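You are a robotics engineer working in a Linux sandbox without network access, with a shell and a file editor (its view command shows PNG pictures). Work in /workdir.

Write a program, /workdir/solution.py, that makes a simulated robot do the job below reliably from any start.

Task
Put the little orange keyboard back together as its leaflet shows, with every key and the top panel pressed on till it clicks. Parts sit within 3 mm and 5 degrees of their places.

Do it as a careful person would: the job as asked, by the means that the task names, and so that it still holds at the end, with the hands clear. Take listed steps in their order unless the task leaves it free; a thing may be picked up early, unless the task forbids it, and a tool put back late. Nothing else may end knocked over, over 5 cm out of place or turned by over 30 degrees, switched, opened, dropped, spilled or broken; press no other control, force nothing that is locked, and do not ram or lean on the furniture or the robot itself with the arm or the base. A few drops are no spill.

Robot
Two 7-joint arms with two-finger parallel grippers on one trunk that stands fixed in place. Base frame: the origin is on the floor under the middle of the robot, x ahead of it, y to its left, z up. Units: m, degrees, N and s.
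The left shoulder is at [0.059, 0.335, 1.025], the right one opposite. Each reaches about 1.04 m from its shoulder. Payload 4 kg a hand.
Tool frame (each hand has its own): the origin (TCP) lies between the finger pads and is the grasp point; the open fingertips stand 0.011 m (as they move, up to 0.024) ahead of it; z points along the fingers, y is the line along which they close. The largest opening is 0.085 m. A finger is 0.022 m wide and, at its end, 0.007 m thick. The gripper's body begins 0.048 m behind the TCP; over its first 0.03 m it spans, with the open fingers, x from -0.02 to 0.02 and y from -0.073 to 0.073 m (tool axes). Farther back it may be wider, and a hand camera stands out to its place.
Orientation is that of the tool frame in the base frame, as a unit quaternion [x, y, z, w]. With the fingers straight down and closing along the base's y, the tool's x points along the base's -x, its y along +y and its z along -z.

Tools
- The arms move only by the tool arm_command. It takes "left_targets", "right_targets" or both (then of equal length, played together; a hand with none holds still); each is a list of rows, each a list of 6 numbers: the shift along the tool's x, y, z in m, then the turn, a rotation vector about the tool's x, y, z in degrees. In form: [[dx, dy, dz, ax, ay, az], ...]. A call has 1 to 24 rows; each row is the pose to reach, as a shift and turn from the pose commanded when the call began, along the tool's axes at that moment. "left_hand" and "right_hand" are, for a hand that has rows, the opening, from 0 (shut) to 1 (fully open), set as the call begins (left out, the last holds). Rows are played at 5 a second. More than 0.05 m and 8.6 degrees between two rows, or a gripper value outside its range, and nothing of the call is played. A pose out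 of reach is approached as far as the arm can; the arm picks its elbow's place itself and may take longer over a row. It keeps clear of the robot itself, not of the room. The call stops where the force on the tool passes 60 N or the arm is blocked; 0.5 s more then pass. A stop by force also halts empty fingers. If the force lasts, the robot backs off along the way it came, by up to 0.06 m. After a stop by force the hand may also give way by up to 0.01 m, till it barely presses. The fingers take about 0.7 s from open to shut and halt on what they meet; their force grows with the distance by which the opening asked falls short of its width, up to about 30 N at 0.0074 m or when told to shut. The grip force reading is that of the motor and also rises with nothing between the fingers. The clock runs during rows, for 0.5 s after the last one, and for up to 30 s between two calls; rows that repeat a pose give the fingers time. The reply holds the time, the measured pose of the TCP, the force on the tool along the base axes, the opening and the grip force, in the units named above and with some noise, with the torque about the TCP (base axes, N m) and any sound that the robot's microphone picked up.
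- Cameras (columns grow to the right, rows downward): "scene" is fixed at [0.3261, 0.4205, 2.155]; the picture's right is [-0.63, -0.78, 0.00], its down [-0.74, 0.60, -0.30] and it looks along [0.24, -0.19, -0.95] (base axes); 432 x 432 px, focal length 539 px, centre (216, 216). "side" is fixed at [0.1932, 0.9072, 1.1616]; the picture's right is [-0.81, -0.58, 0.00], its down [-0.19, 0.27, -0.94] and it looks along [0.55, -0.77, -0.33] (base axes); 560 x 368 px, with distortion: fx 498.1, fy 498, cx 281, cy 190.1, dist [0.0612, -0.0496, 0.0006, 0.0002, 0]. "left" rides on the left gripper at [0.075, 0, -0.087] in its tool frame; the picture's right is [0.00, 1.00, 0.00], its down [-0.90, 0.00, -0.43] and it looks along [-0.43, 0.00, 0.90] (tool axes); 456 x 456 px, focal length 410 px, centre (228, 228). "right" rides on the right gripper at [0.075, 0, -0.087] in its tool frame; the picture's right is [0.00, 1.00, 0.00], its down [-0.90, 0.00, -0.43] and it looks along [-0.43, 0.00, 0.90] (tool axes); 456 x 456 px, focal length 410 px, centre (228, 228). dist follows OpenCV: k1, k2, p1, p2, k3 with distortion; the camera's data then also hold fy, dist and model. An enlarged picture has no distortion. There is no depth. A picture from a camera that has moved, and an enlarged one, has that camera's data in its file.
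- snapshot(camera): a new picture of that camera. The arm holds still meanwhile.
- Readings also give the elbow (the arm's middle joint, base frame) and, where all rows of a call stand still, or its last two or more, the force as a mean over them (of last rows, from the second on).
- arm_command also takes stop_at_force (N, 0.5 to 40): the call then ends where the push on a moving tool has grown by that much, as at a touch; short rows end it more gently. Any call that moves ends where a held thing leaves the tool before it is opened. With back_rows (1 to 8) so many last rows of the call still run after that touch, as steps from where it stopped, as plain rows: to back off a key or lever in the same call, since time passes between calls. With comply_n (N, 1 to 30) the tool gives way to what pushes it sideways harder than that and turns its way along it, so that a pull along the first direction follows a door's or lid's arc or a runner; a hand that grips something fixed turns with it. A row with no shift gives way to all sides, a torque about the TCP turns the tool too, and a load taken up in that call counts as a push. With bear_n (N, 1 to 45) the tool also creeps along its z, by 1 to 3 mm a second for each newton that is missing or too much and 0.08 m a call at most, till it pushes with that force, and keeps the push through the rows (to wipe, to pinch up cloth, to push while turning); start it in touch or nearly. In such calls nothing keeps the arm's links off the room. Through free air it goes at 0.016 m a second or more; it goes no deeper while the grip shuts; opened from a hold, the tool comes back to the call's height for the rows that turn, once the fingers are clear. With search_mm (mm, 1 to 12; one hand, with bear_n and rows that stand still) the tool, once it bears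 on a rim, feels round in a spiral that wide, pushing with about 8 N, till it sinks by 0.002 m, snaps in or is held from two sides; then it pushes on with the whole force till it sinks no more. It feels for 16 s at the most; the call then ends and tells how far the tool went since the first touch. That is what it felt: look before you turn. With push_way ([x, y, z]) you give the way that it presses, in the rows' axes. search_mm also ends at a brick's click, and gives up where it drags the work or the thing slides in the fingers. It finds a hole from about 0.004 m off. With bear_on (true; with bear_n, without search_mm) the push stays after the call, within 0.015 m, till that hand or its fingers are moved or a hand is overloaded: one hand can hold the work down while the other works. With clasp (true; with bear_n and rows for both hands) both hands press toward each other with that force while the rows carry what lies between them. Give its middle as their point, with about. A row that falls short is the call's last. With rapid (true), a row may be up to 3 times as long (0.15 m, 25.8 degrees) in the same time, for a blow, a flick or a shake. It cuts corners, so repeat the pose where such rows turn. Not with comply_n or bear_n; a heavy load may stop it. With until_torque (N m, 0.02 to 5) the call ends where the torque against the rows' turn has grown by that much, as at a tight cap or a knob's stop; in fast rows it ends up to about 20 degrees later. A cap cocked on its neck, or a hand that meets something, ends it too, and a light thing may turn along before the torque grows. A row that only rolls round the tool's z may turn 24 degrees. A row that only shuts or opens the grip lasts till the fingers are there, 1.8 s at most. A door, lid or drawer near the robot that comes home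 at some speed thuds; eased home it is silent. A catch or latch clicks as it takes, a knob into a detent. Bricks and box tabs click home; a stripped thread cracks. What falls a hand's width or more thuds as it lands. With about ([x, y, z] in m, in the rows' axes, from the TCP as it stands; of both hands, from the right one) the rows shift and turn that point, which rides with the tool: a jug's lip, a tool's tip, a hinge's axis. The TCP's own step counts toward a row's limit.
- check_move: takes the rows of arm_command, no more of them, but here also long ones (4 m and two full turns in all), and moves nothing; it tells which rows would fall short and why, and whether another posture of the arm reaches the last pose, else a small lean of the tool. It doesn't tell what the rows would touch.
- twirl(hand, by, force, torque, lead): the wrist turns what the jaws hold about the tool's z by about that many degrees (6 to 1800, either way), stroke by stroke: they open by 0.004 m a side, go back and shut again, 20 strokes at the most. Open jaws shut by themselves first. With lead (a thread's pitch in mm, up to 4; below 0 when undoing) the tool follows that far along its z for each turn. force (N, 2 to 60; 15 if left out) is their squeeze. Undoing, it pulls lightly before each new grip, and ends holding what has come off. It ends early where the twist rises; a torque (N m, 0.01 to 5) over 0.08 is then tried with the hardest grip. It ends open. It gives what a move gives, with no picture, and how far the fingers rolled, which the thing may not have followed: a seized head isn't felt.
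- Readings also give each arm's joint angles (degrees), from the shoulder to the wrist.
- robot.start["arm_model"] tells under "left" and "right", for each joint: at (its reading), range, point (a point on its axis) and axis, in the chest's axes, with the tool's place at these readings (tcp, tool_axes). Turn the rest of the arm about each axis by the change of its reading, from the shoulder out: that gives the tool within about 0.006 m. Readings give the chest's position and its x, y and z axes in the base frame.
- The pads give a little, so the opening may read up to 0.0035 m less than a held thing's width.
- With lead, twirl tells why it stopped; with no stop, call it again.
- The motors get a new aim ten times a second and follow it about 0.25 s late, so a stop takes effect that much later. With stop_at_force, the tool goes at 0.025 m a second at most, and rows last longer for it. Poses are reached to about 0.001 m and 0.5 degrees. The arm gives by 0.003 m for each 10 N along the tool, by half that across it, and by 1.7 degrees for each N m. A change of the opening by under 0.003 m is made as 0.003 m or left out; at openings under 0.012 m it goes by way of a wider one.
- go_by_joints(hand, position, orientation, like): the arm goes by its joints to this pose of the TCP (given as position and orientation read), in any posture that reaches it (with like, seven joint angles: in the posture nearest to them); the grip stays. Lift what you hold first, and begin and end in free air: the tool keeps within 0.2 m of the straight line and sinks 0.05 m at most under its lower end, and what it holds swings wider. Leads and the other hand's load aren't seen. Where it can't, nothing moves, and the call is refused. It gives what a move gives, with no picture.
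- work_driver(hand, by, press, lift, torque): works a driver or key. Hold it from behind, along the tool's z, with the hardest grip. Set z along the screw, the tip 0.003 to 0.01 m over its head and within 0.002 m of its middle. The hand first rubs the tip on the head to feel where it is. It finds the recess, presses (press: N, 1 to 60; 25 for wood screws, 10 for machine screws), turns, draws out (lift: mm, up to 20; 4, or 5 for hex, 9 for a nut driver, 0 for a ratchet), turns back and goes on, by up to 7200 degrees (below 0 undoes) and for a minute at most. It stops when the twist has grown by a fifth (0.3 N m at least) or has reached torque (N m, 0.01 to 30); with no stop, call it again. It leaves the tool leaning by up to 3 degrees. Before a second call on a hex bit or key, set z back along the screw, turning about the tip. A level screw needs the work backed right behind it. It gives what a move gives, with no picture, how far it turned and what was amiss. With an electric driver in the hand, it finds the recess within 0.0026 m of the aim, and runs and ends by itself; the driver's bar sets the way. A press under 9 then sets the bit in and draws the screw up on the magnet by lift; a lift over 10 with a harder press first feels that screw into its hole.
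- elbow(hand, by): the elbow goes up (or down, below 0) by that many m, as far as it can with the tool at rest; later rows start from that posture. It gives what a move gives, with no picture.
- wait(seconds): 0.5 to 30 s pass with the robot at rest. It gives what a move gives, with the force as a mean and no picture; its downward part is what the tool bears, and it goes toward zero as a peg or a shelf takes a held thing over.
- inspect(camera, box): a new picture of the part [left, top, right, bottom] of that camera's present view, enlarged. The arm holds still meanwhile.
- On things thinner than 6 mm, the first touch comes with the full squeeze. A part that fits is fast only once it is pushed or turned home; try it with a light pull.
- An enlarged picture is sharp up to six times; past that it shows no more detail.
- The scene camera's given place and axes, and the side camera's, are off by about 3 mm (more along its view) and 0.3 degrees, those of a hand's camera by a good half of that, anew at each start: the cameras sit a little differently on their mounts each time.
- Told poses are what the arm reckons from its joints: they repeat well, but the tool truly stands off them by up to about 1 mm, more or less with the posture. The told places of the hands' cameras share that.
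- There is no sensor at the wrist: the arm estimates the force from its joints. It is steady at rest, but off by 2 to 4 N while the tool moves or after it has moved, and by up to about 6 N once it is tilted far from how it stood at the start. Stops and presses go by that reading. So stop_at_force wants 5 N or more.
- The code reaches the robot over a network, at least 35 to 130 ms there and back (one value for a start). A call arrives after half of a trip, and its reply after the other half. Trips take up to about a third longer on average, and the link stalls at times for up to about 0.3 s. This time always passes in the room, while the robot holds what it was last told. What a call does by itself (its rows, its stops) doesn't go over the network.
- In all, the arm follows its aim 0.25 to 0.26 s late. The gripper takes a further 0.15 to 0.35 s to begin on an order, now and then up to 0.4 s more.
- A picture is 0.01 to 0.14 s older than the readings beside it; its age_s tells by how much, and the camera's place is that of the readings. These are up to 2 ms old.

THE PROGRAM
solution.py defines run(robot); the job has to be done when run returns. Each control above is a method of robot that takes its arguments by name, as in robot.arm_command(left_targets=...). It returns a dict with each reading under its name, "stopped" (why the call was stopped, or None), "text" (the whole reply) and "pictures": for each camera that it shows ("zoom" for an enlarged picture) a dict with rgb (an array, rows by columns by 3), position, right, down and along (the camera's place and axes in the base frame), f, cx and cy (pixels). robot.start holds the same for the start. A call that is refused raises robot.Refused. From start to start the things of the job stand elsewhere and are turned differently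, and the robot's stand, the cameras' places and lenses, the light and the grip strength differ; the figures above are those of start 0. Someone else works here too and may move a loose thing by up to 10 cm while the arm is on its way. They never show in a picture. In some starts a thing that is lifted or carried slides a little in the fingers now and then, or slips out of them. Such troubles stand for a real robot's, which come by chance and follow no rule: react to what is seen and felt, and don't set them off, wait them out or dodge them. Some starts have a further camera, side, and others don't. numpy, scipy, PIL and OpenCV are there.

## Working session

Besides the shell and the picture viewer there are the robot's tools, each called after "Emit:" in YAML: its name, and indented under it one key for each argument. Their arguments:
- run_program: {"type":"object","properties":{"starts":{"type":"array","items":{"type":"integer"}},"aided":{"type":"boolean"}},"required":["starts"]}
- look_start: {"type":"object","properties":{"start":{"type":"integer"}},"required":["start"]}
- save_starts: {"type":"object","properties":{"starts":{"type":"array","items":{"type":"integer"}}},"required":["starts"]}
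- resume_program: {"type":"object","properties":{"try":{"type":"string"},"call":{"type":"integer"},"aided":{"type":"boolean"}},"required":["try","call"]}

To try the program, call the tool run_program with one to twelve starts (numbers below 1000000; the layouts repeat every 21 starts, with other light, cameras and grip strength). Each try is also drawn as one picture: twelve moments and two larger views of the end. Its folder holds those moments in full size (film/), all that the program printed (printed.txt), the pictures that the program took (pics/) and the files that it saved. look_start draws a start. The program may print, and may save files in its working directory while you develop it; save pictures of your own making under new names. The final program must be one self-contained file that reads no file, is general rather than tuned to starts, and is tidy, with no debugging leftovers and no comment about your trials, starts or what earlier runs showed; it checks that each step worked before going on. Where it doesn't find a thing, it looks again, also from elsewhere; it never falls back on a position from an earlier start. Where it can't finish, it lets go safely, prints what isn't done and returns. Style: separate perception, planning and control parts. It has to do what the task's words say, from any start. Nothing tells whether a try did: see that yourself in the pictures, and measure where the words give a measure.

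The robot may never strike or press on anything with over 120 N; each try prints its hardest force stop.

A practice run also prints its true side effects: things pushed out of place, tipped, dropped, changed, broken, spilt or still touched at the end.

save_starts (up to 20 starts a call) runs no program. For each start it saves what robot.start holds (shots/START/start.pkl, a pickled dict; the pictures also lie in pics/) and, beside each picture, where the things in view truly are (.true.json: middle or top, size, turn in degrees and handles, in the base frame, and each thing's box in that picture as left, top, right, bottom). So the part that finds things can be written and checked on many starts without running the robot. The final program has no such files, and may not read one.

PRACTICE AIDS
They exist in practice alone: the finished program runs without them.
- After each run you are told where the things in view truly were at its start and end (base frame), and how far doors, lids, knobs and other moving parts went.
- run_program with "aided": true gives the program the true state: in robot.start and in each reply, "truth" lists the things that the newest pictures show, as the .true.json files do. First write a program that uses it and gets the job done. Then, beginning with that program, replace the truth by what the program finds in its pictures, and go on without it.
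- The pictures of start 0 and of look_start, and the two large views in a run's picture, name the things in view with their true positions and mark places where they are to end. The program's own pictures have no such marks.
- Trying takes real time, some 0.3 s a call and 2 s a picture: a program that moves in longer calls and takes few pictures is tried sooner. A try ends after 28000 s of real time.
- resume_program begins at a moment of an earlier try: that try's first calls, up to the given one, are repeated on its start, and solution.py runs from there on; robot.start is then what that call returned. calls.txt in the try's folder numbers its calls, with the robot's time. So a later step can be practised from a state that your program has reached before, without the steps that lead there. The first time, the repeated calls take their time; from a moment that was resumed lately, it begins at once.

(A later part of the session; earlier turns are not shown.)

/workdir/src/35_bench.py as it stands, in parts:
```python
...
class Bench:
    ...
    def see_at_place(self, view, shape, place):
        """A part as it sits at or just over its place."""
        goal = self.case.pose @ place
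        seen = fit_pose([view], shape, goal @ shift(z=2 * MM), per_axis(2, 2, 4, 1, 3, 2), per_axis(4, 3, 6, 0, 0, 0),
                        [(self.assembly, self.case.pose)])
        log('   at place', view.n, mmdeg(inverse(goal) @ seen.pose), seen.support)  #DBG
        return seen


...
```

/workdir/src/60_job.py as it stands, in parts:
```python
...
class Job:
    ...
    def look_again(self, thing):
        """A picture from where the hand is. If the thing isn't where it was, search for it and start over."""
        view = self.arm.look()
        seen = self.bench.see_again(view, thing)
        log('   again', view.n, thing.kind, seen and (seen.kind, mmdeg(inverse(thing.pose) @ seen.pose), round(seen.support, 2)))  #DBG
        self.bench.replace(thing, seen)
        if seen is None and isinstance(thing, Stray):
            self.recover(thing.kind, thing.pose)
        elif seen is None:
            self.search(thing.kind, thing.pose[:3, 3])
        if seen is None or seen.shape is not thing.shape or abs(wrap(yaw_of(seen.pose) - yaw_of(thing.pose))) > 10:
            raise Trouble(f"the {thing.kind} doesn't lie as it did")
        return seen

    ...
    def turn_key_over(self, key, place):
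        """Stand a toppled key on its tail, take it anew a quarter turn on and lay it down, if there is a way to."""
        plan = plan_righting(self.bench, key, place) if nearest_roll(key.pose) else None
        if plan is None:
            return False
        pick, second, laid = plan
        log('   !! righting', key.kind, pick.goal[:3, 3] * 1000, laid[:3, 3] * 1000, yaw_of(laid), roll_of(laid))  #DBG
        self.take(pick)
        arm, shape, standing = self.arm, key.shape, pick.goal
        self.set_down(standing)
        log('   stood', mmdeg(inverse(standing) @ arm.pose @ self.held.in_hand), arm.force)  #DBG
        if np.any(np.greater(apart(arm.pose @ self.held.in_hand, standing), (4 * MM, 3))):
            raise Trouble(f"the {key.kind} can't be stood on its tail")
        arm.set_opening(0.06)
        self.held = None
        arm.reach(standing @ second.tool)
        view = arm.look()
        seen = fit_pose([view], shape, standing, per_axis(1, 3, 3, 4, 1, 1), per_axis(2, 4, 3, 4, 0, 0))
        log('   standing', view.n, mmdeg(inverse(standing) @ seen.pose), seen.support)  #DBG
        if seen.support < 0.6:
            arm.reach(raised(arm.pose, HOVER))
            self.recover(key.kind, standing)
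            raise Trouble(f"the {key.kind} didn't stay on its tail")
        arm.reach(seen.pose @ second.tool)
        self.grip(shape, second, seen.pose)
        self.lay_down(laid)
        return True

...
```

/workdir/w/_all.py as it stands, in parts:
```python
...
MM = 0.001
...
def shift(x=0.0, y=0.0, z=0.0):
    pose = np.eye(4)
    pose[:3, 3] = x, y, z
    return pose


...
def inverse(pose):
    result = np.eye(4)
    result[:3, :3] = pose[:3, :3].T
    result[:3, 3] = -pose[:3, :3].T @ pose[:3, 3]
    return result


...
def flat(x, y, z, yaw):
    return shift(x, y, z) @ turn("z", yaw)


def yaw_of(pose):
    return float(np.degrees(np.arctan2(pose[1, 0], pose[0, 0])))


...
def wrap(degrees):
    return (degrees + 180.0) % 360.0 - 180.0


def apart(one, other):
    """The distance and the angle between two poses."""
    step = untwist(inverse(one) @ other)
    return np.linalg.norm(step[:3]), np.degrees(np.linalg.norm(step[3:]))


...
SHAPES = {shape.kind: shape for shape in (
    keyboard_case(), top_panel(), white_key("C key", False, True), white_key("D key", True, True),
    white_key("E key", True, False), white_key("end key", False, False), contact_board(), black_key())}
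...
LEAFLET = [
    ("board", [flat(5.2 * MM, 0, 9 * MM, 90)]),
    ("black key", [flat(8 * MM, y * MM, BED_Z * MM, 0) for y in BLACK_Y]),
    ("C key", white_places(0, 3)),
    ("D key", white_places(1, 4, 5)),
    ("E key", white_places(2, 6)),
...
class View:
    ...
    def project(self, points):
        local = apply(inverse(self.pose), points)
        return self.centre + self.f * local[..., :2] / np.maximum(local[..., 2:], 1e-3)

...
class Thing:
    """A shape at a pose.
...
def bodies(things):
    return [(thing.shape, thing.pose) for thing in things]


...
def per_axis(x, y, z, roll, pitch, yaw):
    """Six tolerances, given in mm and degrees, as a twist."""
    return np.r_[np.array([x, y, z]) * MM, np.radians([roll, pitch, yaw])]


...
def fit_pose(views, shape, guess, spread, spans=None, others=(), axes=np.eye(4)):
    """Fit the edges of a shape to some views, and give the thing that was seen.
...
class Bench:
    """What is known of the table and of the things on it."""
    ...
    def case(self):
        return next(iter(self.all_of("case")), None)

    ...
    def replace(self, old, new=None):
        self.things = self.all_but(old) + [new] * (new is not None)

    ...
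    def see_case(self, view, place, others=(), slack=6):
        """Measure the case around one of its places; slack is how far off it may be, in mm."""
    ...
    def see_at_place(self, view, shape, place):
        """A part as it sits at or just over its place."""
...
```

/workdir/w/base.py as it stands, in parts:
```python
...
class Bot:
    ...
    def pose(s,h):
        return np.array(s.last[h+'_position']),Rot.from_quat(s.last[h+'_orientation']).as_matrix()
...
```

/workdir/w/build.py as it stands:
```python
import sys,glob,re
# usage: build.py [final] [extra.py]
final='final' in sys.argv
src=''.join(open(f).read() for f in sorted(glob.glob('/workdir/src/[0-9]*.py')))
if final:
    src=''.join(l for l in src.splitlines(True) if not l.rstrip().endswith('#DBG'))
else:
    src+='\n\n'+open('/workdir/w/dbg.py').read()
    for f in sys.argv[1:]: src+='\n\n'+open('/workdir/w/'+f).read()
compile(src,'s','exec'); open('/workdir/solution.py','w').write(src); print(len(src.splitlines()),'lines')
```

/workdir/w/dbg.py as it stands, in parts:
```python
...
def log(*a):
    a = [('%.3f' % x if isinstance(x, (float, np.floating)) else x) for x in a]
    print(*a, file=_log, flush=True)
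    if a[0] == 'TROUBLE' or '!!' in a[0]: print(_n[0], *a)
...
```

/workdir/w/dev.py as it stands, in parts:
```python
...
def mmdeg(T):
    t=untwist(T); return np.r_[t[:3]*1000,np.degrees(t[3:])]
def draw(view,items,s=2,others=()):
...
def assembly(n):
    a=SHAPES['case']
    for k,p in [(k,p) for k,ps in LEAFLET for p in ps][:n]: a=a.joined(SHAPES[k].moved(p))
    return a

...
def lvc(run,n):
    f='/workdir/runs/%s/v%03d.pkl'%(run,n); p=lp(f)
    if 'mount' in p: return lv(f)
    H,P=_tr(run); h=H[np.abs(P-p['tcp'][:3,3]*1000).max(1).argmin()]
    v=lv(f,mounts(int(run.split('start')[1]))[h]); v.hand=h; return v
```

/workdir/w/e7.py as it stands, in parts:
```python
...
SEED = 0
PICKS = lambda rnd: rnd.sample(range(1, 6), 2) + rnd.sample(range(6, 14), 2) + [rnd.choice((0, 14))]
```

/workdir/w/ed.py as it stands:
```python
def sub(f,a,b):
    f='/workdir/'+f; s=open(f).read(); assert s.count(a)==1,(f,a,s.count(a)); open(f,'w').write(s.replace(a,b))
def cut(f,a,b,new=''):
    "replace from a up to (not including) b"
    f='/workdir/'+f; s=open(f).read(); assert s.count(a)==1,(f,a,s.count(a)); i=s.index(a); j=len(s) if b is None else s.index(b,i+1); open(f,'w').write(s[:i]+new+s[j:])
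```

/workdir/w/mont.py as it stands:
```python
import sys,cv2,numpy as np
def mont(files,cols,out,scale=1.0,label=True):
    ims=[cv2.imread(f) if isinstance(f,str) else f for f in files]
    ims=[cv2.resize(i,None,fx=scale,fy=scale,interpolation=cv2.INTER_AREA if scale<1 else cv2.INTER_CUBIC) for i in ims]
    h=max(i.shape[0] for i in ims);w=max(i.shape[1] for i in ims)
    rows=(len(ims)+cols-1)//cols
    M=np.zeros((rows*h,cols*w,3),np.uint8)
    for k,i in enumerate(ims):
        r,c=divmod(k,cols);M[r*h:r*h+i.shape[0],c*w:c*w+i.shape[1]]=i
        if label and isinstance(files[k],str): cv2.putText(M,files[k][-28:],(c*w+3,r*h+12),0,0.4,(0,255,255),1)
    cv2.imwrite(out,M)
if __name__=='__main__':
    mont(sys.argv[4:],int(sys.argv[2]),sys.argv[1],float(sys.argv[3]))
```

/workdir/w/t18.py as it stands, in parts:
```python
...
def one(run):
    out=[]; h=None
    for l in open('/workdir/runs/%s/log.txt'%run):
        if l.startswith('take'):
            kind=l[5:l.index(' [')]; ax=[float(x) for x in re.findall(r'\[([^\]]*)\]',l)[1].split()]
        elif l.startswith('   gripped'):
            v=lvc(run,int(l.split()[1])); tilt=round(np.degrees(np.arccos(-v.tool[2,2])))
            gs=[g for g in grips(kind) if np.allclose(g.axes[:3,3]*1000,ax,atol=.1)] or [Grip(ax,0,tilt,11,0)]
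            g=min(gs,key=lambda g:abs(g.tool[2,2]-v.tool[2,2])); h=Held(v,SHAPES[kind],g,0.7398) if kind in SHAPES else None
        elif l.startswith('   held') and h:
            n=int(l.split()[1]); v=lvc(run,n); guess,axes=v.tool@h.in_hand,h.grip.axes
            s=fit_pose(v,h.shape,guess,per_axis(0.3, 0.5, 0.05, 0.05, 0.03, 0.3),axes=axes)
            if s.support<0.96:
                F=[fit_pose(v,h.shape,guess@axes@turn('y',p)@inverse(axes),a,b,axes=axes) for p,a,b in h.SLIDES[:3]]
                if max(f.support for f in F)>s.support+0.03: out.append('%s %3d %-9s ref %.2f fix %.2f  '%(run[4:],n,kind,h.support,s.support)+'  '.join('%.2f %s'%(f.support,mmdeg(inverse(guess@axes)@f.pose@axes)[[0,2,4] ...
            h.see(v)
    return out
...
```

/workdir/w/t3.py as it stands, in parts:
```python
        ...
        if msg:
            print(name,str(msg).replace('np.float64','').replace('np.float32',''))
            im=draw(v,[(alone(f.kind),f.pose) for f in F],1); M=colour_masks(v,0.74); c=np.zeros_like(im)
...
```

```bash
cd /workdir/w; cat > t21.py <<'EOF'
from dev import *
import dev
run='029_start13'
ims=[]
for n in (27,28):
    v=lvc(run,n); b=Bench(); b.table_z=0.74; b.assembly=assembly(1)
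    b.things=[Thing(b.assembly,flat(0.693,0.094,0.74,-6))]
    place=LEAFLET[1][1][0]; sh=SHAPES['black key']
    b.see_case(v,place,[(sh,b.case.pose@place)],8)
    s=b.see_at_place(v,sh,place); goal=b.case.pose@place
    print(v.pose[:3,3])
    s2=fit_pose([v], sh, goal @ shift(z=2 * MM), per_axis(2, 2, 2, 1, 3, 2), per_axis(4, 3, 2, 0, 0, 0),[(b.assembly, b.case.pose)]); print(mmdeg(inverse(goal)@s2.pose),s2.support)
    for p in (s.pose,s2.pose):
        im=draw(v,[(sh,p)],3,bodies(b.things)); c=(v.project(p[:3,3])*3).astype(int); ims.append(im[c[1]-320:c[1]+320,c[0]-150:c[0]+150])
cv2.imwrite('a.png',np.hstack(ims))
EOF
rm -f a.png; python3 t21.py
```

```text
   case 027 [ 0.2  -0.78 -1.31 -0.16  0.24  0.45] 0.928
   at place 027 [-0.22 -0.04  1.45 -0.06  0.57  0.08] 0.955
[0.71 0.16 1.  ]
[-0.2  -0.02  1.57 -0.04  0.52  0.08] 0.9546547354386012
   case 028 [-0.07 -0.68 -1.35 -0.15  0.23  0.48] 0.938
   at place 028 [-0.13 -0.07  0.33  0.08  0.58  0.  ] 0.980
[0.71 0.16 1.  ]
[-0.11 -0.08  0.61  0.07  0.52  0.  ] 0.9849630186332131
```

View /workdir/w/a.png

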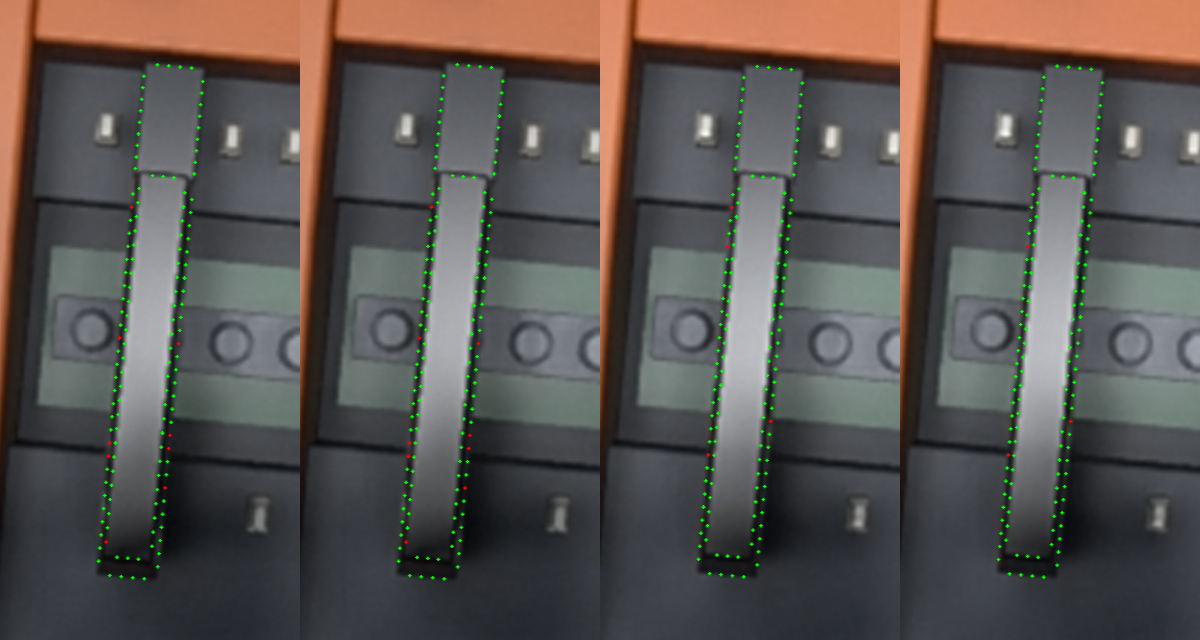

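```bash
cd /workdir; cat > /tmp/e.py <<'EOF'
import sys; sys.path.insert(0,'/workdir/w')
from ed import *
f='src/35_bench.py'
sub(f,"per_axis(2, 2, 4, 1, 3, 2), per_axis(4, 3, 6, 0, 0, 0),","per_axis(2, 2, 2, 1, 3, 2), per_axis(4, 3, 2, 0, 0, 0),")
f='src/60_job.py'
sub(f,"per_axis(1, 3, 3, 4, 1, 1), per_axis(2, 4, 3, 4, 0, 0))","per_axis(1, 5, 5, 6, 1, 1), per_axis(2, 8, 8, 8, 0, 0))")
sub(f,"abs(wrap(yaw_of(seen.pose) - yaw_of(thing.pose))) > 10:","apart(seen.pose, thing.pose)[1] > 10:")
sub('w/e7.py',"[rnd.choice((0, 14))]","[0] * (rnd.random() < 0.6) + [14] * (rnd.random() < 0.6)")
EOF
python3 /tmp/e.py && python3 w/build.py e7.py; cp -r src w/bak/src_d
```

```text
2182 lines
```

Emit:
run_program:
  starts: [17,18,6,3,7,16]

```text
start 17: the program ran to its end; ended at 1604 s after 1029 calls; force stops 0; side effects: none; picture: runs/030_start17/film.png
truly, at the start (base frame, m): keyboard case middle [0.673, 0.087, 0.764], turned -86.0 degrees; contact board middle [0.86, 0.37, 0.745], turned -94.0 degrees; black key middle [0.733, 0.469, 0.753], turned -77.0 degrees; black key middle [0.757, 0.556, 0.753], turned -79.0 degrees; black key middle [0.738, -0.276, 0.753], turned -99.0 degrees; black key middle [0.687, -0.319, 0.753], turned -79.0 degrees; black key middle [0.651, -0.367, 0.753], turned -78.0 degrees; white key middle [0.712, -0.114, 0.748], turned -88.0 degrees; white key middle [0.66, 0.253, 0.748], turned -82.0 degrees; white key middle [0.674, 0.366, 0.748], turned -86.0 degrees; white key middle [0.685, 0.419, 0.748], turned -96.0 degrees; white key middle [0.681, -0.07, 0.748], turned -92.0 degrees; white key middle [0.695, -0.219, 0.748], turned -89.0 degrees; white key middle [0.711, -0.172, 0.748], turned -90.0 degrees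; white key middle [0.715, 0.303, 0.748], turned -89.0 degrees; top panel middle [0.885, -0.21, 0.749], turned -118.0 degrees
truly, at the end (base frame, m): keyboard case middle [0.649, 0.051, 0.764], turned -78.0 degrees; contact board middle [0.653, 0.051, 0.753], turned 102.0 degrees; black key middle [0.642, 0.121, 0.773], turned -78.0 degrees; black key middle [0.656, 0.052, 0.773], turned -78.0 degrees; black key middle [0.661, 0.029, 0.773], turned -78.0 degrees; black key middle [0.647, 0.098, 0.773], turned -78.0 degrees; black key middle [0.666, 0.006, 0.773], turned -78.0 degrees; white key middle [0.631, 0.059, 0.768], turned -78.0 degrees; white key middle [0.641, 0.013, 0.768], turned -78.0 degrees; white key middle [0.626, 0.082, 0.768], turned -78.0 degrees; white key middle [0.616, 0.128, 0.768], turned -78.0 degrees; white key middle [0.621, 0.105, 0.768], turned -78.0 degrees; white key middle [0.636, 0.036, 0.768], turned -78.0 degrees; white key middle [0.646, -0.01, 0.768], turned -78.0 degrees; white key middle [0.651, -0.033, 0.768], turned -78.0 degrees; top panel middle [0.712, 0.064, 0.787], turned -78.0 degrees
drops at [2, 3, 8, 12, 14]
25    !! forced drop 2 black key 0.650
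28 TROUBLE forced drop
28    !! righting black key [ 552.29 -111.02  785.52] [840.    80.   739.22] 0.000 0.000
54    !! moving black key [560.    80.   765.42] 30.000 180.000
62       !! 473.100 stopped in row 5 (left hand): the held thing left the tool; the commanded pose is now the measured one
62    !! slip black key [756.27 554.6  749.7 ] from [756.17 554.6  739.5 ]
65 TROUBLE the black key left the fingers
69    !! slid 69 black key [-0.15  0.12  0.01  0.01  1.8   0.73] 0.972
77    !! forced drop 3 black key 0.190
80 TROUBLE forced drop
80    !! righting black key [570.49  89.51 785.52] [580.    93.45 744.57] 0.000 90.000
87    !! righting black key [651.02 547.71 785.52] [760.   540.   739.22] 0.000 0.000
103    !! moving black key [ 640.   -293.45  744.57] 0.000 -90.000
108    !! righting black key [570.49  90.49 785.52] [580.   100.   739.22] 0.000 0.000
119    !! slid 119 black key [-0.26  0.13  0.    0.    2.88  0.57] 0.969
124    !! righting black key [ 612.29 -288.98  785.52] [ 640.   -300.    739.22] 0.000 -0.000
135    !! slid 135 black key [ 0.08  0.18 -0.02  0.01  1.7   1.  ] 1.000
164    !! forced drop 8 D key 0.250
167 TROUBLE forced drop
187    !! righting D key [585.66 254.34 809.22] [680.   440.   739.22] 0.000 -0.000
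198    !! slid 198 D key [-0.26  0.12 -0.02 -0.    4.27  0.19] 1.000
217    !! forced drop 12 E key 0.850
220 TROUBLE forced drop
220    !! righting E key [606.55  35.41 809.22] [740.   -60.   739.22] 0.000 -0.000
243    !! slid 243 end key [-0.16 -0.07  0.01  0.    1.91 -0.03] 1.000
250       !! 1505.500 stopped in row 3 (left hand): the held thing left the tool; the commanded pose is now the measured one
254    !! forced drop 14 panel 0.420
257 TROUBLE forced drop

start 18: the program ran to its end; ended at 1171 s after 802 calls; force stops 0; side effects: none; picture: runs/030_start18/film.png
truly, at the start (base frame, m): keyboard case middle [0.695, 0.097, 0.764], turned -96.0 degrees; contact board middle [0.872, 0.299, 0.745], turned -91.0 degrees; black key middle [0.582, 0.491, 0.753], turned -112.0 degrees; black key middle [0.75, 0.502, 0.753], turned -85.0 degrees; black key middle [0.73, -0.29, 0.753], turned -89.0 degrees; black key middle [0.691, -0.325, 0.753], turned -98.0 degrees; black key middle [0.671, -0.38, 0.753], turned -102.0 degrees; white key middle [0.62, -0.116, 0.748], turned -93.0 degrees; white key middle [0.652, 0.254, 0.748], turned -87.0 degrees; white key middle [0.76, 0.36, 0.748], turned -95.0 degrees; white key middle [0.681, 0.425, 0.748], turned -86.0 degrees; white key middle [0.736, -0.061, 0.748], turned -82.0 degrees; white key middle [0.656, -0.224, 0.748], turned -95.0 degrees; white key middle [0.702, -0.168, 0.748], turned -94.0 degrees; white key middle [0.698, 0.308, 0.748], turned -84.0 degrees; top panel middle [0.861, -0.171, 0.749], turned -85.0 degrees
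truly, at the end (base frame, m): keyboard case middle [0.697, 0.097, 0.764], turned -96.0 degrees; contact board middle [0.702, 0.097, 0.753], turned 84.0 degrees; black key middle [0.712, 0.167, 0.773], turned -96.0 degrees; black key middle [0.699, 0.05, 0.773], turned -96.0 degrees; black key middle [0.71, 0.143, 0.773], turned -96.0 degrees; black key middle [0.702, 0.073, 0.773], turned -96.0 degrees; black key middle [0.705, 0.096, 0.773], turned -96.0 degrees; white key middle [0.683, 0.111, 0.768], turned -96.0 degrees; white key middle [0.688, 0.157, 0.768], turned -96.0 degrees; white key middle [0.685, 0.134, 0.768], turned -96.0 degrees; white key middle [0.69, 0.181, 0.768], turned -96.0 degrees; white key middle [0.677, 0.064, 0.768], turned -97.0 degrees; white key middle [0.68, 0.087, 0.768], turned -96.0 degrees; white key middle [0.675, 0.041, 0.768], turned -96.0 degrees; white key middle [0.672, 0.017, 0.768], turned -97.0 degrees; top panel middle [0.761, 0.09, 0.787], turned -96.0 degrees
12 TROUBLE the grip on the board failed
drops at [0, 1, 3, 8, 9]
15    !! forced drop 0 board 0.950
18 TROUBLE forced drop
28    !! forced drop 1 black key 0.150
31 TROUBLE forced drop
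52    !! forced drop 3 black key 0.710
55 TROUBLE forced drop
64    !! moving black key [740.   486.55 745.57] 0.000 -90.000
69    !! moving black key [580.   -60.   740.22] 0.000 0.000
84    !! righting black key [632.29 511.02 786.52] [740.   480.   740.22] 0.000 -0.000
95    !! slid 95 black key [-0.21  0.18  0.01  0.    2.49 -0.32] 0.985
123       !! 708.700 stopped in row 4 (left hand): the held thing left the tool; the commanded pose is now the measured one
123    !! slip D key [652.23 252.22 745.47] from [652.28 252.22 740.47]
126 TROUBLE the D key left the fingers
140    !! forced drop 9 D key 0.220
143 TROUBLE forced drop
154    !! moving D key [720.   -72.   751.32] 0.000 90.000
159    !! righting D key [626.55 -75.41 810.22] [720.   -80.   740.22] 0.000 0.000

start 6: the program ran to its end; ended at 1502 s after 958 calls; force stops 0; side effects: none; picture: runs/030_start6/film.png
truly, at the start (base frame, m): keyboard case middle [0.679, 0.096, 0.764], turned -97.0 degrees; contact board middle [0.828, 0.37, 0.745], turned -86.0 degrees; black key middle [0.582, 0.469, 0.753], turned -73.0 degrees; black key middle [0.611, 0.544, 0.753], turned -54.0 degrees; black key middle [0.726, -0.283, 0.753], turned -97.0 degrees; black key middle [0.722, -0.335, 0.753], turned -91.0 degrees; black key middle [0.674, -0.39, 0.753], turned -60.0 degrees; white key middle [0.655, -0.122, 0.748], turned -85.0 degrees; white key middle [0.713, 0.251, 0.748], turned -94.0 degrees; white key middle [0.713, 0.367, 0.748], turned -93.0 degrees; white key middle [0.72, 0.423, 0.748], turned -87.0 degrees; white key middle [0.697, -0.074, 0.748], turned -88.0 degrees; white key middle [0.732, -0.231, 0.748], turned -92.0 degrees; white key middle [0.728, -0.177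, 0.748], turned -84.0 degrees; white key middle [0.679, 0.31, 0.748], turned -92.0 degrees; top panel middle [0.85, -0.17, 0.749], turned -90.0 degrees
truly, at the end (base frame, m): keyboard case middle [0.68, 0.096, 0.764], turned -97.0 degrees; contact board middle [0.686, 0.096, 0.753], turned 84.0 degrees; black key middle [0.683, 0.049, 0.773], turned -97.0 degrees; black key middle [0.696, 0.166, 0.773], turned -97.0 degrees; black key middle [0.686, 0.072, 0.773], turned -97.0 degrees; black key middle [0.694, 0.142, 0.773], turned -97.0 degrees; black key middle [0.688, 0.096, 0.773], turned -97.0 degrees; white key middle [0.674, 0.18, 0.768], turned -96.0 degrees; white key middle [0.672, 0.157, 0.768], turned -97.0 degrees; white key middle [0.669, 0.133, 0.768], turned -96.0 degrees; white key middle [0.666, 0.11, 0.768], turned -97.0 degrees; white key middle [0.664, 0.087, 0.768], turned -97.0 degrees; white key middle [0.661, 0.063, 0.768], turned -96.0 degrees; white key middle [0.658, 0.04, 0.768], turned -97.0 degrees; white key middle [0.656, 0.016, 0.768], turned -97.0 degrees; top panel middle [0.744, 0.089, 0.787], turned -96.0 degrees
12 TROUBLE the grip on the board failed
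drops at [0, 1, 2, 6, 13]
15    !! forced drop 0 board 0.770
18 TROUBLE forced drop
28    !! forced drop 1 black key 0.460
31 TROUBLE forced drop
36    !! slid 36 black key [ 0.9   0.12 -2.37 -0.   -0.01 -0.17] 1.000
45    !! forced drop 2 black key 0.610
48 TROUBLE forced drop
48    !! moving black key [ 580.   -193.45  746.56] 0.000 -90.000
71    !! righting black key [550.49 250.49 787.51] [840.   300.   741.21] 0.000 -0.000
76 TROUBLE the grip on the black key failed
76    !! righting black key [569.51 -69.51 787.51] [ 580.   -200.    741.21] 0.000 -0.000
92    !! righting black key [550.49 250.49 787.51] [620.   480.   741.21] 0.000 -0.000
94 TROUBLE the black key can't be stood on its tail
97    !! righting black key [550.49 250.49 787.51] [620.   480.   741.21] 0.000 -0.000
99    !! slip black key [623.53 261.23 798.11] from [623.43 261.33 748.21]
99       !! 679.500 stopped in row 1 (left hand): the held thing left the tool; the commanded pose is now the measured one
102 TROUBLE the black key left the fingers
102    !! moving black key [566.73 228.35 746.56] 30.000 -90.000
107    !! righting black key [550.49 250.49 787.51] [560.   240.   741.21] 30.000 -0.000
126    !! forced drop 6 C key 0.260
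129 TROUBLE forced drop
139    !! righting C key [574.34 385.66 811.21] [700.   440.   741.21] 0.000 -0.000
149       !! 997.200 stopped in row 5 (left hand): the held thing left the tool; the commanded pose is now the measured one
149    !! slip C key [699.51 440.22 747.63] from [699.57 440.27 741.13]
152 TROUBLE the C key left the fingers
186       !! 1148.500 stopped in row 7 (right hand): the held thing left the tool; the commanded pose is now the measured one
186    !! slip D key [ 704.29 -111.62  800.7 ] from [ 732.4  -230.36  741.74]
189 TROUBLE the D key left the fingers
208    !! slid 208 E key [-0.23  0.    0.   -0.    1.42 -0.03] 1.000
208    !! caught E key 2 0.614 6.442
227    !! forced drop 13 end key 0.730
230 TROUBLE forced drop
230    !! moving end key [620.   -60.   741.21] 0.000 0.000
232       !! 1335.100 stopped in row 4 (left hand): the held thing left the tool; the commanded pose is now the measured one
232    !! slip end key [647.08  82.35 786.66] from [647.08  82.35 786.66]
235 TROUBLE the end key left the fingers
235    !! moving end key [620.   -60.   741.21] 0.000 0.000

start 3: the program ran to its end; ended at 1284 s after 849 calls; force stops 0; side effects: none; picture: runs/030_start3/film.png
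truly, at the start (base frame, m): keyboard case middle [0.7, 0.104, 0.764], turned -92.0 degrees; contact board middle [0.841, 0.317, 0.745], turned -93.0 degrees; black key middle [0.763, 0.483, 0.753], turned -87.0 degrees; black key middle [0.632, 0.506, 0.753], turned -101.0 degrees; black key middle [0.603, -0.308, 0.753], turned -115.0 degrees; black key middle [0.76, -0.316, 0.753], turned -70.0 degrees; black key middle [0.738, -0.41, 0.753], turned -110.0 degrees; white key middle [0.703, -0.121, 0.748], turned -86.0 degrees; white key middle [0.712, 0.257, 0.748], turned -88.0 degrees; white key middle [0.624, 0.362, 0.748], turned -95.0 degrees; white key middle [0.694, 0.411, 0.748], turned -91.0 degrees; white key middle [0.723, -0.059, 0.748], turned -93.0 degrees; white key middle [0.67, -0.229, 0.748], turned -77.0 degrees; white key middle [0.711, -0.172, 0.748], turned -90.0 degrees; white key middle [0.652, 0.316, 0.748], turned -89.0 degrees; top panel middle [0.854, -0.15, 0.749], turned -90.0 degrees
truly, at the end (base frame, m): keyboard case middle [0.704, 0.117, 0.764], turned -91.0 degrees; contact board middle [0.709, 0.117, 0.753], turned -91.0 degrees; black key middle [0.714, 0.187, 0.773], turned -91.0 degrees; black key middle [0.713, 0.164, 0.773], turned -91.0 degrees; black key middle [0.711, 0.093, 0.773], turned -92.0 degrees; black key middle [0.712, 0.117, 0.773], turned -91.0 degrees; black key middle [0.711, 0.07, 0.773], turned -92.0 degrees; white key middle [0.689, 0.129, 0.768], turned -91.0 degrees; white key middle [0.688, 0.082, 0.768], turned -92.0 degrees; white key middle [0.689, 0.153, 0.768], turned -91.0 degrees; white key middle [0.69, 0.2, 0.768], turned -91.0 degrees; white key middle [0.69, 0.176, 0.768],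 turned -91.0 degrees; white key middle [0.688, 0.106, 0.768], turned -91.0 degrees; white key middle [0.687, 0.059, 0.768], turned -91.0 degrees; white key middle [0.686, 0.035, 0.768], turned -92.0 degrees; top panel middle [0.768, 0.115, 0.787], turned -91.0 degrees
drops at [0, 4, 5, 6, 7, 14]
11    !! forced drop 0 board 0.230
14 TROUBLE forced drop
50    !! forced drop 4 black key 0.600
53 TROUBLE forced drop
54 TROUBLE the black key doesn't lie as it did
54    !! righting black key [570.49 -90.49 786.17] [580.   -80.   739.87] 0.000 -0.000
70    !! moving black key [ 640.   -380.    739.87] 60.000 0.000
71 TROUBLE the black key doesn't lie as it did
74    !! forced drop 5 black key 0.770
77 TROUBLE forced drop
79    !! righting black key [589.51 -49.51 786.17] [580.   -26.55 745.22] 0.000 90.000
81 TROUBLE the black key can't be stood on its tail
84    !! righting black key [589.51 -69.51 786.17] [580.   -26.55 745.22] 0.000 90.000
91    !! righting black key [589.51 -50.49 786.17] [580.   -40.   739.87] 0.000 0.000
110    !! forced drop 6 C key 0.620
113 TROUBLE forced drop
125    !! forced drop 7 C key 0.690
128 TROUBLE forced drop
136    !! press again black key
158    !! moving D key [720.   420.   739.87] 0.000 0.000
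173    !! caught D key 2 0.886 5.012
214    !! forced drop 14 panel 0.980
217 TROUBLE forced drop

start 7: the program ran to its end; ended at 1294 s after 905 calls; force stops 0; side effects: none; picture: runs/030_start7/film.png
truly, at the start (base frame, m): keyboard case middle [0.689, 0.081, 0.764], turned -92.0 degrees; contact board middle [0.83, 0.316, 0.745], turned -85.0 degrees; black key middle [0.661, 0.462, 0.753], turned -72.0 degrees; black key middle [0.635, 0.525, 0.753], turned -95.0 degrees; black key middle [0.7, -0.277, 0.753], turned -93.0 degrees; black key middle [0.71, -0.324, 0.753], turned -75.0 degrees; black key middle [0.593, -0.365, 0.753], turned -95.0 degrees; white key middle [0.647, -0.124, 0.748], turned -94.0 degrees; white key middle [0.662, 0.247, 0.748], turned -101.0 degrees; white key middle [0.676, 0.36, 0.748], turned -86.0 degrees; white key middle [0.718, 0.409, 0.748], turned -96.0 degrees; white key middle [0.764, -0.073, 0.748], turned -92.0 degrees; white key middle [0.679, -0.235, 0.748], turned -85.0 degrees; white key middle [0.638, -0.17, 0.748], turned -92.0 degrees; white key middle [0.712, 0.309, 0.748], turned -96.0 degrees; top panel middle [0.849, -0.224, 0.749], turned -91.0 degrees
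truly, at the end (base frame, m): keyboard case middle [0.68, 0.091, 0.764], turned -91.0 degrees; contact board middle [0.686, 0.091, 0.753], turned 89.0 degrees; black key middle [0.69, 0.161, 0.773], turned -91.0 degrees; black key middle [0.689, 0.138, 0.773], turned -91.0 degrees; black key middle [0.687, 0.044, 0.773], turned -91.0 degrees; black key middle [0.688, 0.067, 0.773], turned -91.0 degrees; black key middle [0.688, 0.091, 0.773], turned -91.0 degrees; white key middle [0.665, 0.103, 0.768], turned -91.0 degrees; white key middle [0.666, 0.15, 0.768], turned -91.0 degrees; white key middle [0.666, 0.126, 0.768], turned -91.0 degrees; white key middle [0.667, 0.173, 0.768], turned -91.0 degrees; white key middle [0.664, 0.056, 0.768], turned -91.0 degrees; white key middle [0.665, 0.079, 0.768], turned -91.0 degrees; white key middle [0.664, 0.032, 0.768], turned -91.0 degrees; white key middle [0.663, 0.009, 0.768], turned -91.0 degrees; top panel middle [0.745, 0.09, 0.787], turned -91.0 degrees
12 TROUBLE the grip on the board failed
drops at [0, 2, 3, 7, 8, 14]
15    !! forced drop 0 board 0.480
18 TROUBLE forced drop
18    !! moving D key [600.   280.   739.58] -30.000 0.000
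44    !! forced drop 2 black key 0.240
47 TROUBLE forced drop
59    !! forced drop 3 black key 0.660
62 TROUBLE forced drop
69    !! slid 69 black key [-0.46  0.03  0.33 -0.   -2.73  0.04] 0.997
71    !! moving black key [ 700.   -313.45  744.93] 0.000 -90.000
76    !! moving D key [ 720.   -360.    739.58] 0.000 0.000
82       !! 508.600 stopped in row 3 (left hand): the held thing left the tool; the commanded pose is now the measured one
85    !! moving black key [680.   -80.   739.58] 0.000 0.000
96 TROUBLE no black key can be taken
105    !! righting black key [ 590.49 -310.49  785.88] [ 700.   -300.    739.58] 0.000 -0.000
134    !! forced drop 7 C key 0.280
137 TROUBLE forced drop
138       !! 803.300 stopped in row 3 (left hand): the held thing left the tool; the commanded pose is now the measured one
139    !! righting C key [615.41 -73.45 809.58] [640.   -80.   739.58] 0.000 -0.000
160    !! forced drop 8 D key 0.660
163 TROUBLE forced drop
232    !! forced drop 14 panel 0.860
235 TROUBLE forced drop

start 16: the program ran to its end; ended at 1224 s after 502 calls; force stops 0; side effects: none; picture: runs/030_start16/film.png
truly, at the start (base frame, m): keyboard case middle [0.727, 0.09, 0.764], turned -86.0 degrees; contact board middle [0.932, 0.347, 0.745], turned -99.0 degrees; black key middle [0.83, 0.476, 0.753], turned -91.0 degrees; black key middle [0.631, 0.523, 0.753], turned -85.0 degrees; black key middle [0.721, -0.287, 0.753], turned -87.0 degrees; black key middle [0.592, -0.263, 0.753], turned -92.0 degrees; black key middle [0.581, -0.389, 0.753], turned -105.0 degrees; white key middle [0.653, -0.128, 0.748], turned -95.0 degrees; white key middle [0.714, 0.241, 0.748], turned -90.0 degrees; white key middle [0.708, 0.359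, 0.748], turned -91.0 degrees; white key middle [0.609, 0.4, 0.748], turned -90.0 degrees; white key middle [0.652, -0.068, 0.748], turned -88.0 degrees; white key middle [0.713, -0.222, 0.748], turned -85.0 degrees; white key middle [0.711, -0.172, 0.748], turned -90.0 degrees; white key middle [0.664, 0.299, 0.748], turned -94.0 degrees; top panel middle [0.844, -0.162, 0.749], turned -92.0 degrees
truly, at the end (base frame, m): keyboard case middle [0.727, 0.09, 0.764], turned -86.0 degrees; contact board middle [0.732, 0.091, 0.753], turned 94.0 degrees; black key middle [0.73, 0.161, 0.773], turned -86.0 degrees; black key middle [0.732, 0.137, 0.773], turned -86.0 degrees; black key middle [0.62, -0.301, 0.787], turned -145.0 degrees; black key middle [0.735, 0.091, 0.773], turned -86.0 degrees; black key middle [0.737, 0.067, 0.773], turned -86.0 degrees; white key middle [0.653, -0.128, 0.748], turned -95.0 degrees; white key middle [0.714, 0.241, 0.748], turned -90.0 degrees; white key middle [0.708, 0.359, 0.748], turned -91.0 degrees; white key middle [0.609, 0.399, 0.748], turned -91.0 degrees; white key middle [0.652, -0.066, 0.748], turned -85.0 degrees; white key middle [0.713, -0.222, 0.748], turned -85.0 degrees; white key middle [0.711, -0.172, 0.748], turned -90.0 degrees; white key middle [0.664, 0.299, 0.748], turned -94.0 degrees; top panel middle [0.84, -0.165, 0.749], turned -90.0 degrees
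14 TROUBLE the grip on the board failed
drops at [0, 2, 3, 6, 8, 14]
17    !! forced drop 0 board 0.360
20 TROUBLE forced drop
24    !! slid 24 board [-0.07  0.06  0.01  0.01  1.06  1.32] 0.926
39    !! forced drop 2 black key 0.210
42 TROUBLE forced drop
42    !! righting black key [651.02 487.71 786.46] [660.   460.   740.16] 0.000 0.000
61    !! forced drop 3 black key 0.440
64 TROUBLE forced drop
82    !! moving black key [ 720.   -293.45  745.51] 0.000 -90.000
87    !! righting black key [ 612.29 -288.98  786.46] [ 720.   -300.    740.16] 0.000 -0.000
89       !! 495.700 the right upper arm leant on something, up to 56 N
89 TROUBLE the right arm was stopped on its way
89       !! 497.100 the right upper arm leant on something, up to 60 N
89       !! 505.200 the right upper arm leant on something, up to 15 N
Not finished: no black key is to be seen. Still to be put on: black key, C key, C key, D key, D key, D key, E key, E key, end key, panel.
```

```bash
cd /workdir/runs; cat > ../w/lg.sh <<'EOF'
#!/bin/bash
# lg.sh run from to : log lines between view numbers
python3 - "$@" <<'PY'
import sys,re
run,a,b=sys.argv[1],int(sys.argv[2]),int(sys.argv[3]); full=len(sys.argv)>4; n=0
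for l in open('/workdir/runs/%s/log.txt'%run):
    m=re.match(r'\s*(?:!! )?(again|between|gripped|held|case|at place|standing|survey|rough|slid) (\d+)',l) or re.match(r'(round) \[\d+, \d+, (\d+)',l)
    if m: n=int(m.group(2))
    if a<=n<=b and (full or not re.match(r'\s*(rel|case|held|press|rough|stray) ',l)): print(l.rstrip().replace('np.float64','').replace('array','')[:260])
PY
EOF
chmod +x ../w/lg.sh; ../w/lg.sh 030_start16 78 100; grep -n -B14 -A8 "^ 495.7" 030_start16/trace.txt | cut -c1-200; grep -h -B3 "TROUBLE the grip on the board" 030*/log.txt | grep -v -e rough -e stray| cut -c1-200;  grep -h -A5 "take board" 030*/log.txt 027*/log.txt 025*/log.txt | grep -e "take board" -e gripped | cut -c1-200
```

```text
   at place 81 [-0.39 -0.25  1.82 -1.06  0.18  0.29] 0.845
      ! 428.700 None stopped in row 1 (right hand): the force on the tool changed by as muc []
   touch True [0.06 0.66 1.22]
      ! 431.100 snap None []
   pressed 0 1 [0.46 0.36 0.22]
   at place 82 [-0.19 -0.29  1.04 -0.99  0.08  0.18] 0.884
   !! moving black key [ 720.   -293.45  745.51] 0.000 -90.000
take black key [721.79 -96.01 745.07] 6.600 right cost 2.452 skew 0 [32.25  3.25  8.33] room 6.488
   again 83 black key ('black key', ([-1.34, -0.05, -0.48, -1.3 , -0.26,  0.32]), (0.79))
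   gripped 84 [ 0.09  0.38 -0.97 -0.   -0.11  0.02] 0.782
round [85, 86, 87] black key [ 720.   -293.45  745.51] [] [('black key', ([ 720.23, -293.42,  746.78]), ([  0.51,  -0.16, -88.49]))]
   !! righting black key [ 612.29 -288.98  786.46] [ 720.   -300.    740.16] 0.000 -0.000
take black key [ 720.23 -293.42  746.78] 0.513 right cost 0.829 skew 0 [ 0.    3.25 13.13] room 6.224
   again 88 black key ('black key', ([ 0.45,  1.2 ,  0.59, -1.39,  0.12,  0.24]), (0.83))
   gripped 89 [ 0.03 -0.19 -0.23  0.04  0.68  0.02] 0.756
   stood [-0.64 -0.4  -0.03  0.15  0.13 -0.28] [ 0.1 -2.   0.6]
      !! 495.700 the right upper arm leant on something, up to 56 N
      ! 495.700 None stopped in row 5 (right hand): the arm was blocked; the commanded pose []
TROUBLE the right arm was stopped on its way
      !! 497.100 the right upper arm leant on something, up to 60 N
      ! 497.100 None stopped in row 5 (right hand): the arm was blocked; the commanded pose []
      !! 505.200 the right upper arm leant on something, up to 15 N
survey 90 0.720 0.080 ['black key']
survey 91 0.740 0.080 ['black key']
survey 92 0.800 0.180 ['black key']
survey 93 0.600 0.080 ['black key']
survey 94 0.740 0.280 ['black key']
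survey 95 0.740 -0.120 ['black key']
survey 96 0.600 -0.120 ['black key']
survey 97 0.600 0.280 ['black key']
survey 98 0.800 -0.200 ['black key']
survey 99 0.830 0.380 ['black key']
survey 100 0.740 0.480 ['black key']
217- 455.7 r [ 690 -294  930] yaw 0 w 85.2 J [ 36  43  57  90 -53  47  36] E [ 30 -16 133] F [2 1 0] travel look_down look_round
218- 457.2 r [ 659 -224  929] yaw 0 w 85.2 J [ 48  42  60  94 -52  44  29] E [ 26 -12 134] F [2 0 0] travel look_down look_round
219- 459.9 r [ 660 -363  929] yaw 0 w 85.2 J [ 29  38  54  97 -55  44  48] E [ 29 -21 135] F [1 0 1] travel look_down look_round
220- 474.7 r [ 706 -280  844] yaw 0 w 36.0 J [  43   59   54  119 -156   47  121] E [ 33  -9 124] F [1 0 0] travel take turn_key_over
221- 476.3 r [ 706 -280  795] yaw 0 w 36.0 J [  42   67   52  118 -162   52  122] E [ 36  -8 118] F [2 0 0] take turn_key_over make_handy
222- 478.1 r [ 706 -280  764] yaw 0 w 36.0 J [  41   72   51  117 -165   55  122] E [ 37  -7 115] F [ 4 -2  0] take turn_key_over make_handy
223- 479.3 r [ 706 -280  764] yaw 0 w 26.1 J [  42   72   51  117 -166   55  122] E [ 37  -7 115] F [ 4 -1  0] set_opening grip take
224- 481.7 r [ 706 -280  865] yaw 0 w 26.1 J [  43   56   55  120 -153   46  122] E [ 32 -10 125] F [0 0 0] move_held carry _dropping_carry
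225- 487.2 r [ 613 -305  862] yaw -119 w 26.1 J [ -27   37  -32  110 -152  -12   36] E [ 28 -45 136] F [ 2 -1  2] move_held carry _dropping_carry
226- 488.9 r [ 606 -310  860] yaw -144 w 26.1 J [ -40   42  -45  110 -152  -12   20] E [ 27 -52 134] F [ 1 -1  0] move_held carry _dropping_carry
227- 490.2 r [ 604 -311  816] yaw -144 w 26.1 J [ -35   46  -37  112 -149   -5   18] E [ 30 -51 132] F [ 2 -1  1] move_held set_down turn_key_over
228- 491.2 r [ 605 -310  806] yaw -144 w 26.1 J [ -35   47  -37  112 -148   -4   18] E [ 30 -51 131] F [ 0 -1  1] move_held set_down turn_key_over
229- 492.0 r [ 604 -311  801] yaw -144 w 26.1 J [ -34   47  -36  112 -148   -3   17] E [ 31 -51 131] F [ 0 -2  1] move_held set_down turn_key_over
230- 493.4 r [ 604 -311  801] yaw -144 w 60.0 J [ -35   47  -36  112 -148   -4   18] E [ 31 -51 131] F [ 0 -2  2] set_opening turn_key_over make_handy
231: 495.7 r [ 616 -289  805] yaw -127 w 60.0 J [ -42   57  -52  104 -141  -19   30] E [ 31 -57 126] F [-1 -1  0] turn_key_over make_handy <genexpr>
232- 497.1 r [ 613 -272  861] yaw -126 w 60.0 J [ -44   53  -59  102 -144  -28   30] E [ 29 -57 128] F [1 0 2] rise_to travel park
233- 505.2 r [ 481 -370 1011] yaw 0 w 60.0 J [-5 17  1 92 -1 70  6] E [ 18 -35 143] F [ 1 -3  0] travel park use
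234- 506.0 r [ 482 -370 1011] yaw 0 w 60.0 J [-4 18  1 92  0 70  6] E [ 19 -34 143] F [ 1 -2  0] travel park use
235- 508.6 l [ 690   79 1079] yaw 0 w 85.2 J [ 28  35   3  56  10  66 -28] E [ 28  22 137] F [3 2 1] travel look_down survey
236- 509.4 l [ 689   80 1080] yaw 0 w 85.2 J [ 28  34   3  58  10  65 -28] E [ 27  22 137] F [3 1 1] travel look_down survey
237- 512.5 l [ 710   81 1079] yaw 0 w 85.2 J [ 27  38   2  51  10  68 -27] E [ 30  22 136] F [1 2 2] travel look_down survey
238- 516.1 l [ 769  180 1079] yaw 0 w 85.2 J [ 14  42   1  44   6  69 -15] E [ 33  27 134] F [3 1 2] travel look_down survey
239- 521.3 l [ 569   80 1080] yaw 0 w 85.2 J [ 34  20   0  82  16  58 -40] E [ 18  25 142] F [3 1 2] travel look_down survey
round [12, 13, 14] board [978.78 424.04 740.16] [] []
TROUBLE the grip on the board failed
--
round [10, 11, 12] board [872.71 296.7  740.22] [] []
TROUBLE the grip on the board failed
--
round [10, 11, 12] board [827.8  370.44 741.21] [] []
TROUBLE the grip on the board failed
--
round [10, 11, 12] board [829.52 316.15 739.58] [] []
TROUBLE the grip on the board failed
take board [978.77 424.71 740.01] 78.752 left cost 2.500 skew -50 [-20.    0.    3.2] room 9.664
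   gripped 11 [-0.02  0.02 -7.34  0.    0.   -0.  ] 0.092
take board [985.84 424.95 741.61] 54.998 left cost 1.500 skew -30 [-20.    0.    3.2] room 8.116
   gripped 17 [ 1.41  0.41 -3.29  0.05 -0.1   0.82] 0.909
take board [878.88 277.16 740.04] 159.566 left cost 0.000 skew 0 [-20.    0.    3.2] room 7.457
   gripped 23 [ 0.36  0.24  0.46 -0.04 -0.11  0.47] 0.957
take board [858.93 366.81 739.22] 86.136 left cost 1.250 skew -25 [-20.    0.    3.2] room 7.938
   gripped 9 [ 0.97 -0.72 -1.22 -0.01 -0.05 -1.49] 0.957
take board [872.46 297.16 740.22] -90.680 left cost 2.417 skew -35 [0.  0.  3.2] room 8.347
   gripped 9 [-0.05  0.06 -7.85 -0.    0.   -0.  ] 0.132
take board [877.5  296.03 740.13] 82.150 left cost 2.167 skew -30 [0.  0.  3.2] room 8.000
   gripped 15 [ 0.96 -0.01 -3.44 -0.04 -0.01 -0.55] 0.972
take board [718.19 118.5  774.77] 107.921 left cost 0.000 skew 0 [-20.    0.    3.2] room 14.878
   gripped 20 [-0.01 -0.01  0.42 -0.01 -0.04 -0.22] 0.946
take board [820.7  317.76 739.52] 86.247 left cost 1.250 skew 25 [-20.    0.    3.2] room 7.938
   gripped 11 [ 1.27  0.39 -2.83  0.01 -0.08  1.02] 0.967
take board [798.8  267.78 741.23] 109.379 left cost 0.600 skew 0 [-38.    0.    3.2] room 7.457
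   gripped 16 [-0.16 -0.02 -0.4  -0.   -0.14  0.  ] 0.974
take board [828.6  369.92 741.21] -85.909 left cost 1.250 skew -25 [-20.    0.    3.2] room 7.938
   gripped 9 [-0.01  0.01 -2.73 -0.   -0.   -0.  ] 0.432
take board [835.41 369.24 739.26] 74.058 left cost 0.500 skew -10 [-20.    0.    3.2] room 7.594
   gripped 15 [ 0.1  -0.32 -0.71  0.05  0.18 -0.94] 0.935
take board [712.04 169.62 775.28] 117.997 left cost 0.667 skew 0 [0.  0.  3.2] room 6.979
   gripped 20 [-0.21  0.04 -0.66 -0.03 -0.06 -0.35] 0.940
take board [829.11 315.35 739.58] -84.978 left cost 1.750 skew -35 [-20.    0.    3.2] room 8.347
   gripped 9 [-0.01  0.02 -4.28  0.    0.   -0.  ] 0.404
take board [841.91 313.97 739.63] 66.920 left cost 0.250 skew -5 [-20.    0.    3.2] room 7.519
   gripped 15 [ 0.38 -0.28 -0.03  0.09 -0.03 -0.62] 0.899
take board [781.4  206.13 739.19] 169.285 left cost 1.500 skew -30 [-20.    0.    3.2] room 4.990
   gripped 28 [ 0.57 -0.3  -3.15 -0.05  0.03 -0.59] 0.939
take board [871.49 296.63 739.01] -68.929 left cost 0.500 skew 10 [-20.    0.    3.2] room 12.000
   gripped 8 [ 0.01  0.3   0.39 -0.03 -0.07  0.88] 0.964
take board [884.4  349.18 740.19] -88.604 left cost 2.000 skew -40 [-20.    0.    3.2] room 16.519
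   gripped 9 [-2.18  2.04 -6.96 -0.   -0.01  1.22] 0.105
take board [889.17 351.3  739.42] 64.991 left cost 0.500 skew -10 [-20.    0.    3.2] room 16.056
   gripped 13 [ 1.24 -0.05 -0.09  0.07 -0.16 -0.35] 0.951
take board [854.39 329.52 739.71] -84.564 left cost 1.250 skew 25 [-20.    0.    3.2] room 13.731
   gripped 8 [-0.06  0.39 -2.28  0.05 -0.01  0.95] 0.965
take board [828.17 369.01 741.34] -85.844 left cost 1.250 skew -25 [-20.    0.    3.2] room 12.981
   gripped 8 [ 1.04 -0.34 -2.44 -0.01  0.18 -0.81] 0.952
take board [844.71 356.54 739.92] 73.893 left cost 0.500 skew -10 [-20.    0.    3.2] room 15.171
   gripped 8 [ 0.29 -0.35 -0.26  0.01 -0.01 -1.01] 0.948
take board [859.14 324.02 740.07] -86.719 left cost 1.750 skew -35 [-20.    0.    3.2] room 18.647
   gripped 8 [-0.88  0.64 -3.39  0.    0.02  1.52] 0.948
take board [866.35 314.03 739.31] 60.527 left cost 0.250 skew -5 [-20.    0.    3.2] room 12.178
   gripped 12 [-0.29 -0.01 -0.17 -0.01  0.03 -0.33] 0.919
take board [844.03 338.41 739.79] 76.885 left cost 0.750 skew -15 [-20.    0.    3.2] room 11.018
   gripped 8 [ 0.7  -0.37  0.69  0.03 -0.12 -1.07] 0.968
take board [856.96 366.42 739.99] 81.873 left cost 1.000 skew -20 [-20.    0.    3.2] room 10.915
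   gripped 8 [-0.54 -0.47 -1.42 -0.05 -0.1  -1.3 ] 0.939
take board [853.56 328.98 739.62] -84.697 left cost 1.250 skew 25 [-20.    0.    3.2] room 13.588
   gripped 8 [ 0.65  0.17 -1.91 -0.03 -0.02  0.44] 0.952
take board [863.15 248.08 739.88] -82.100 left cost 1.000 skew 20 [-20.    0.    3.2] room 10.787
take board [882.83 323.03 739.44] -82.561 left cost 2.167 skew 30 [0.  0.  3.2] room 6.072
   gripped 13 [-0.18  0.14 -1.98 -0.04  0.09  0.46] 0.940
```

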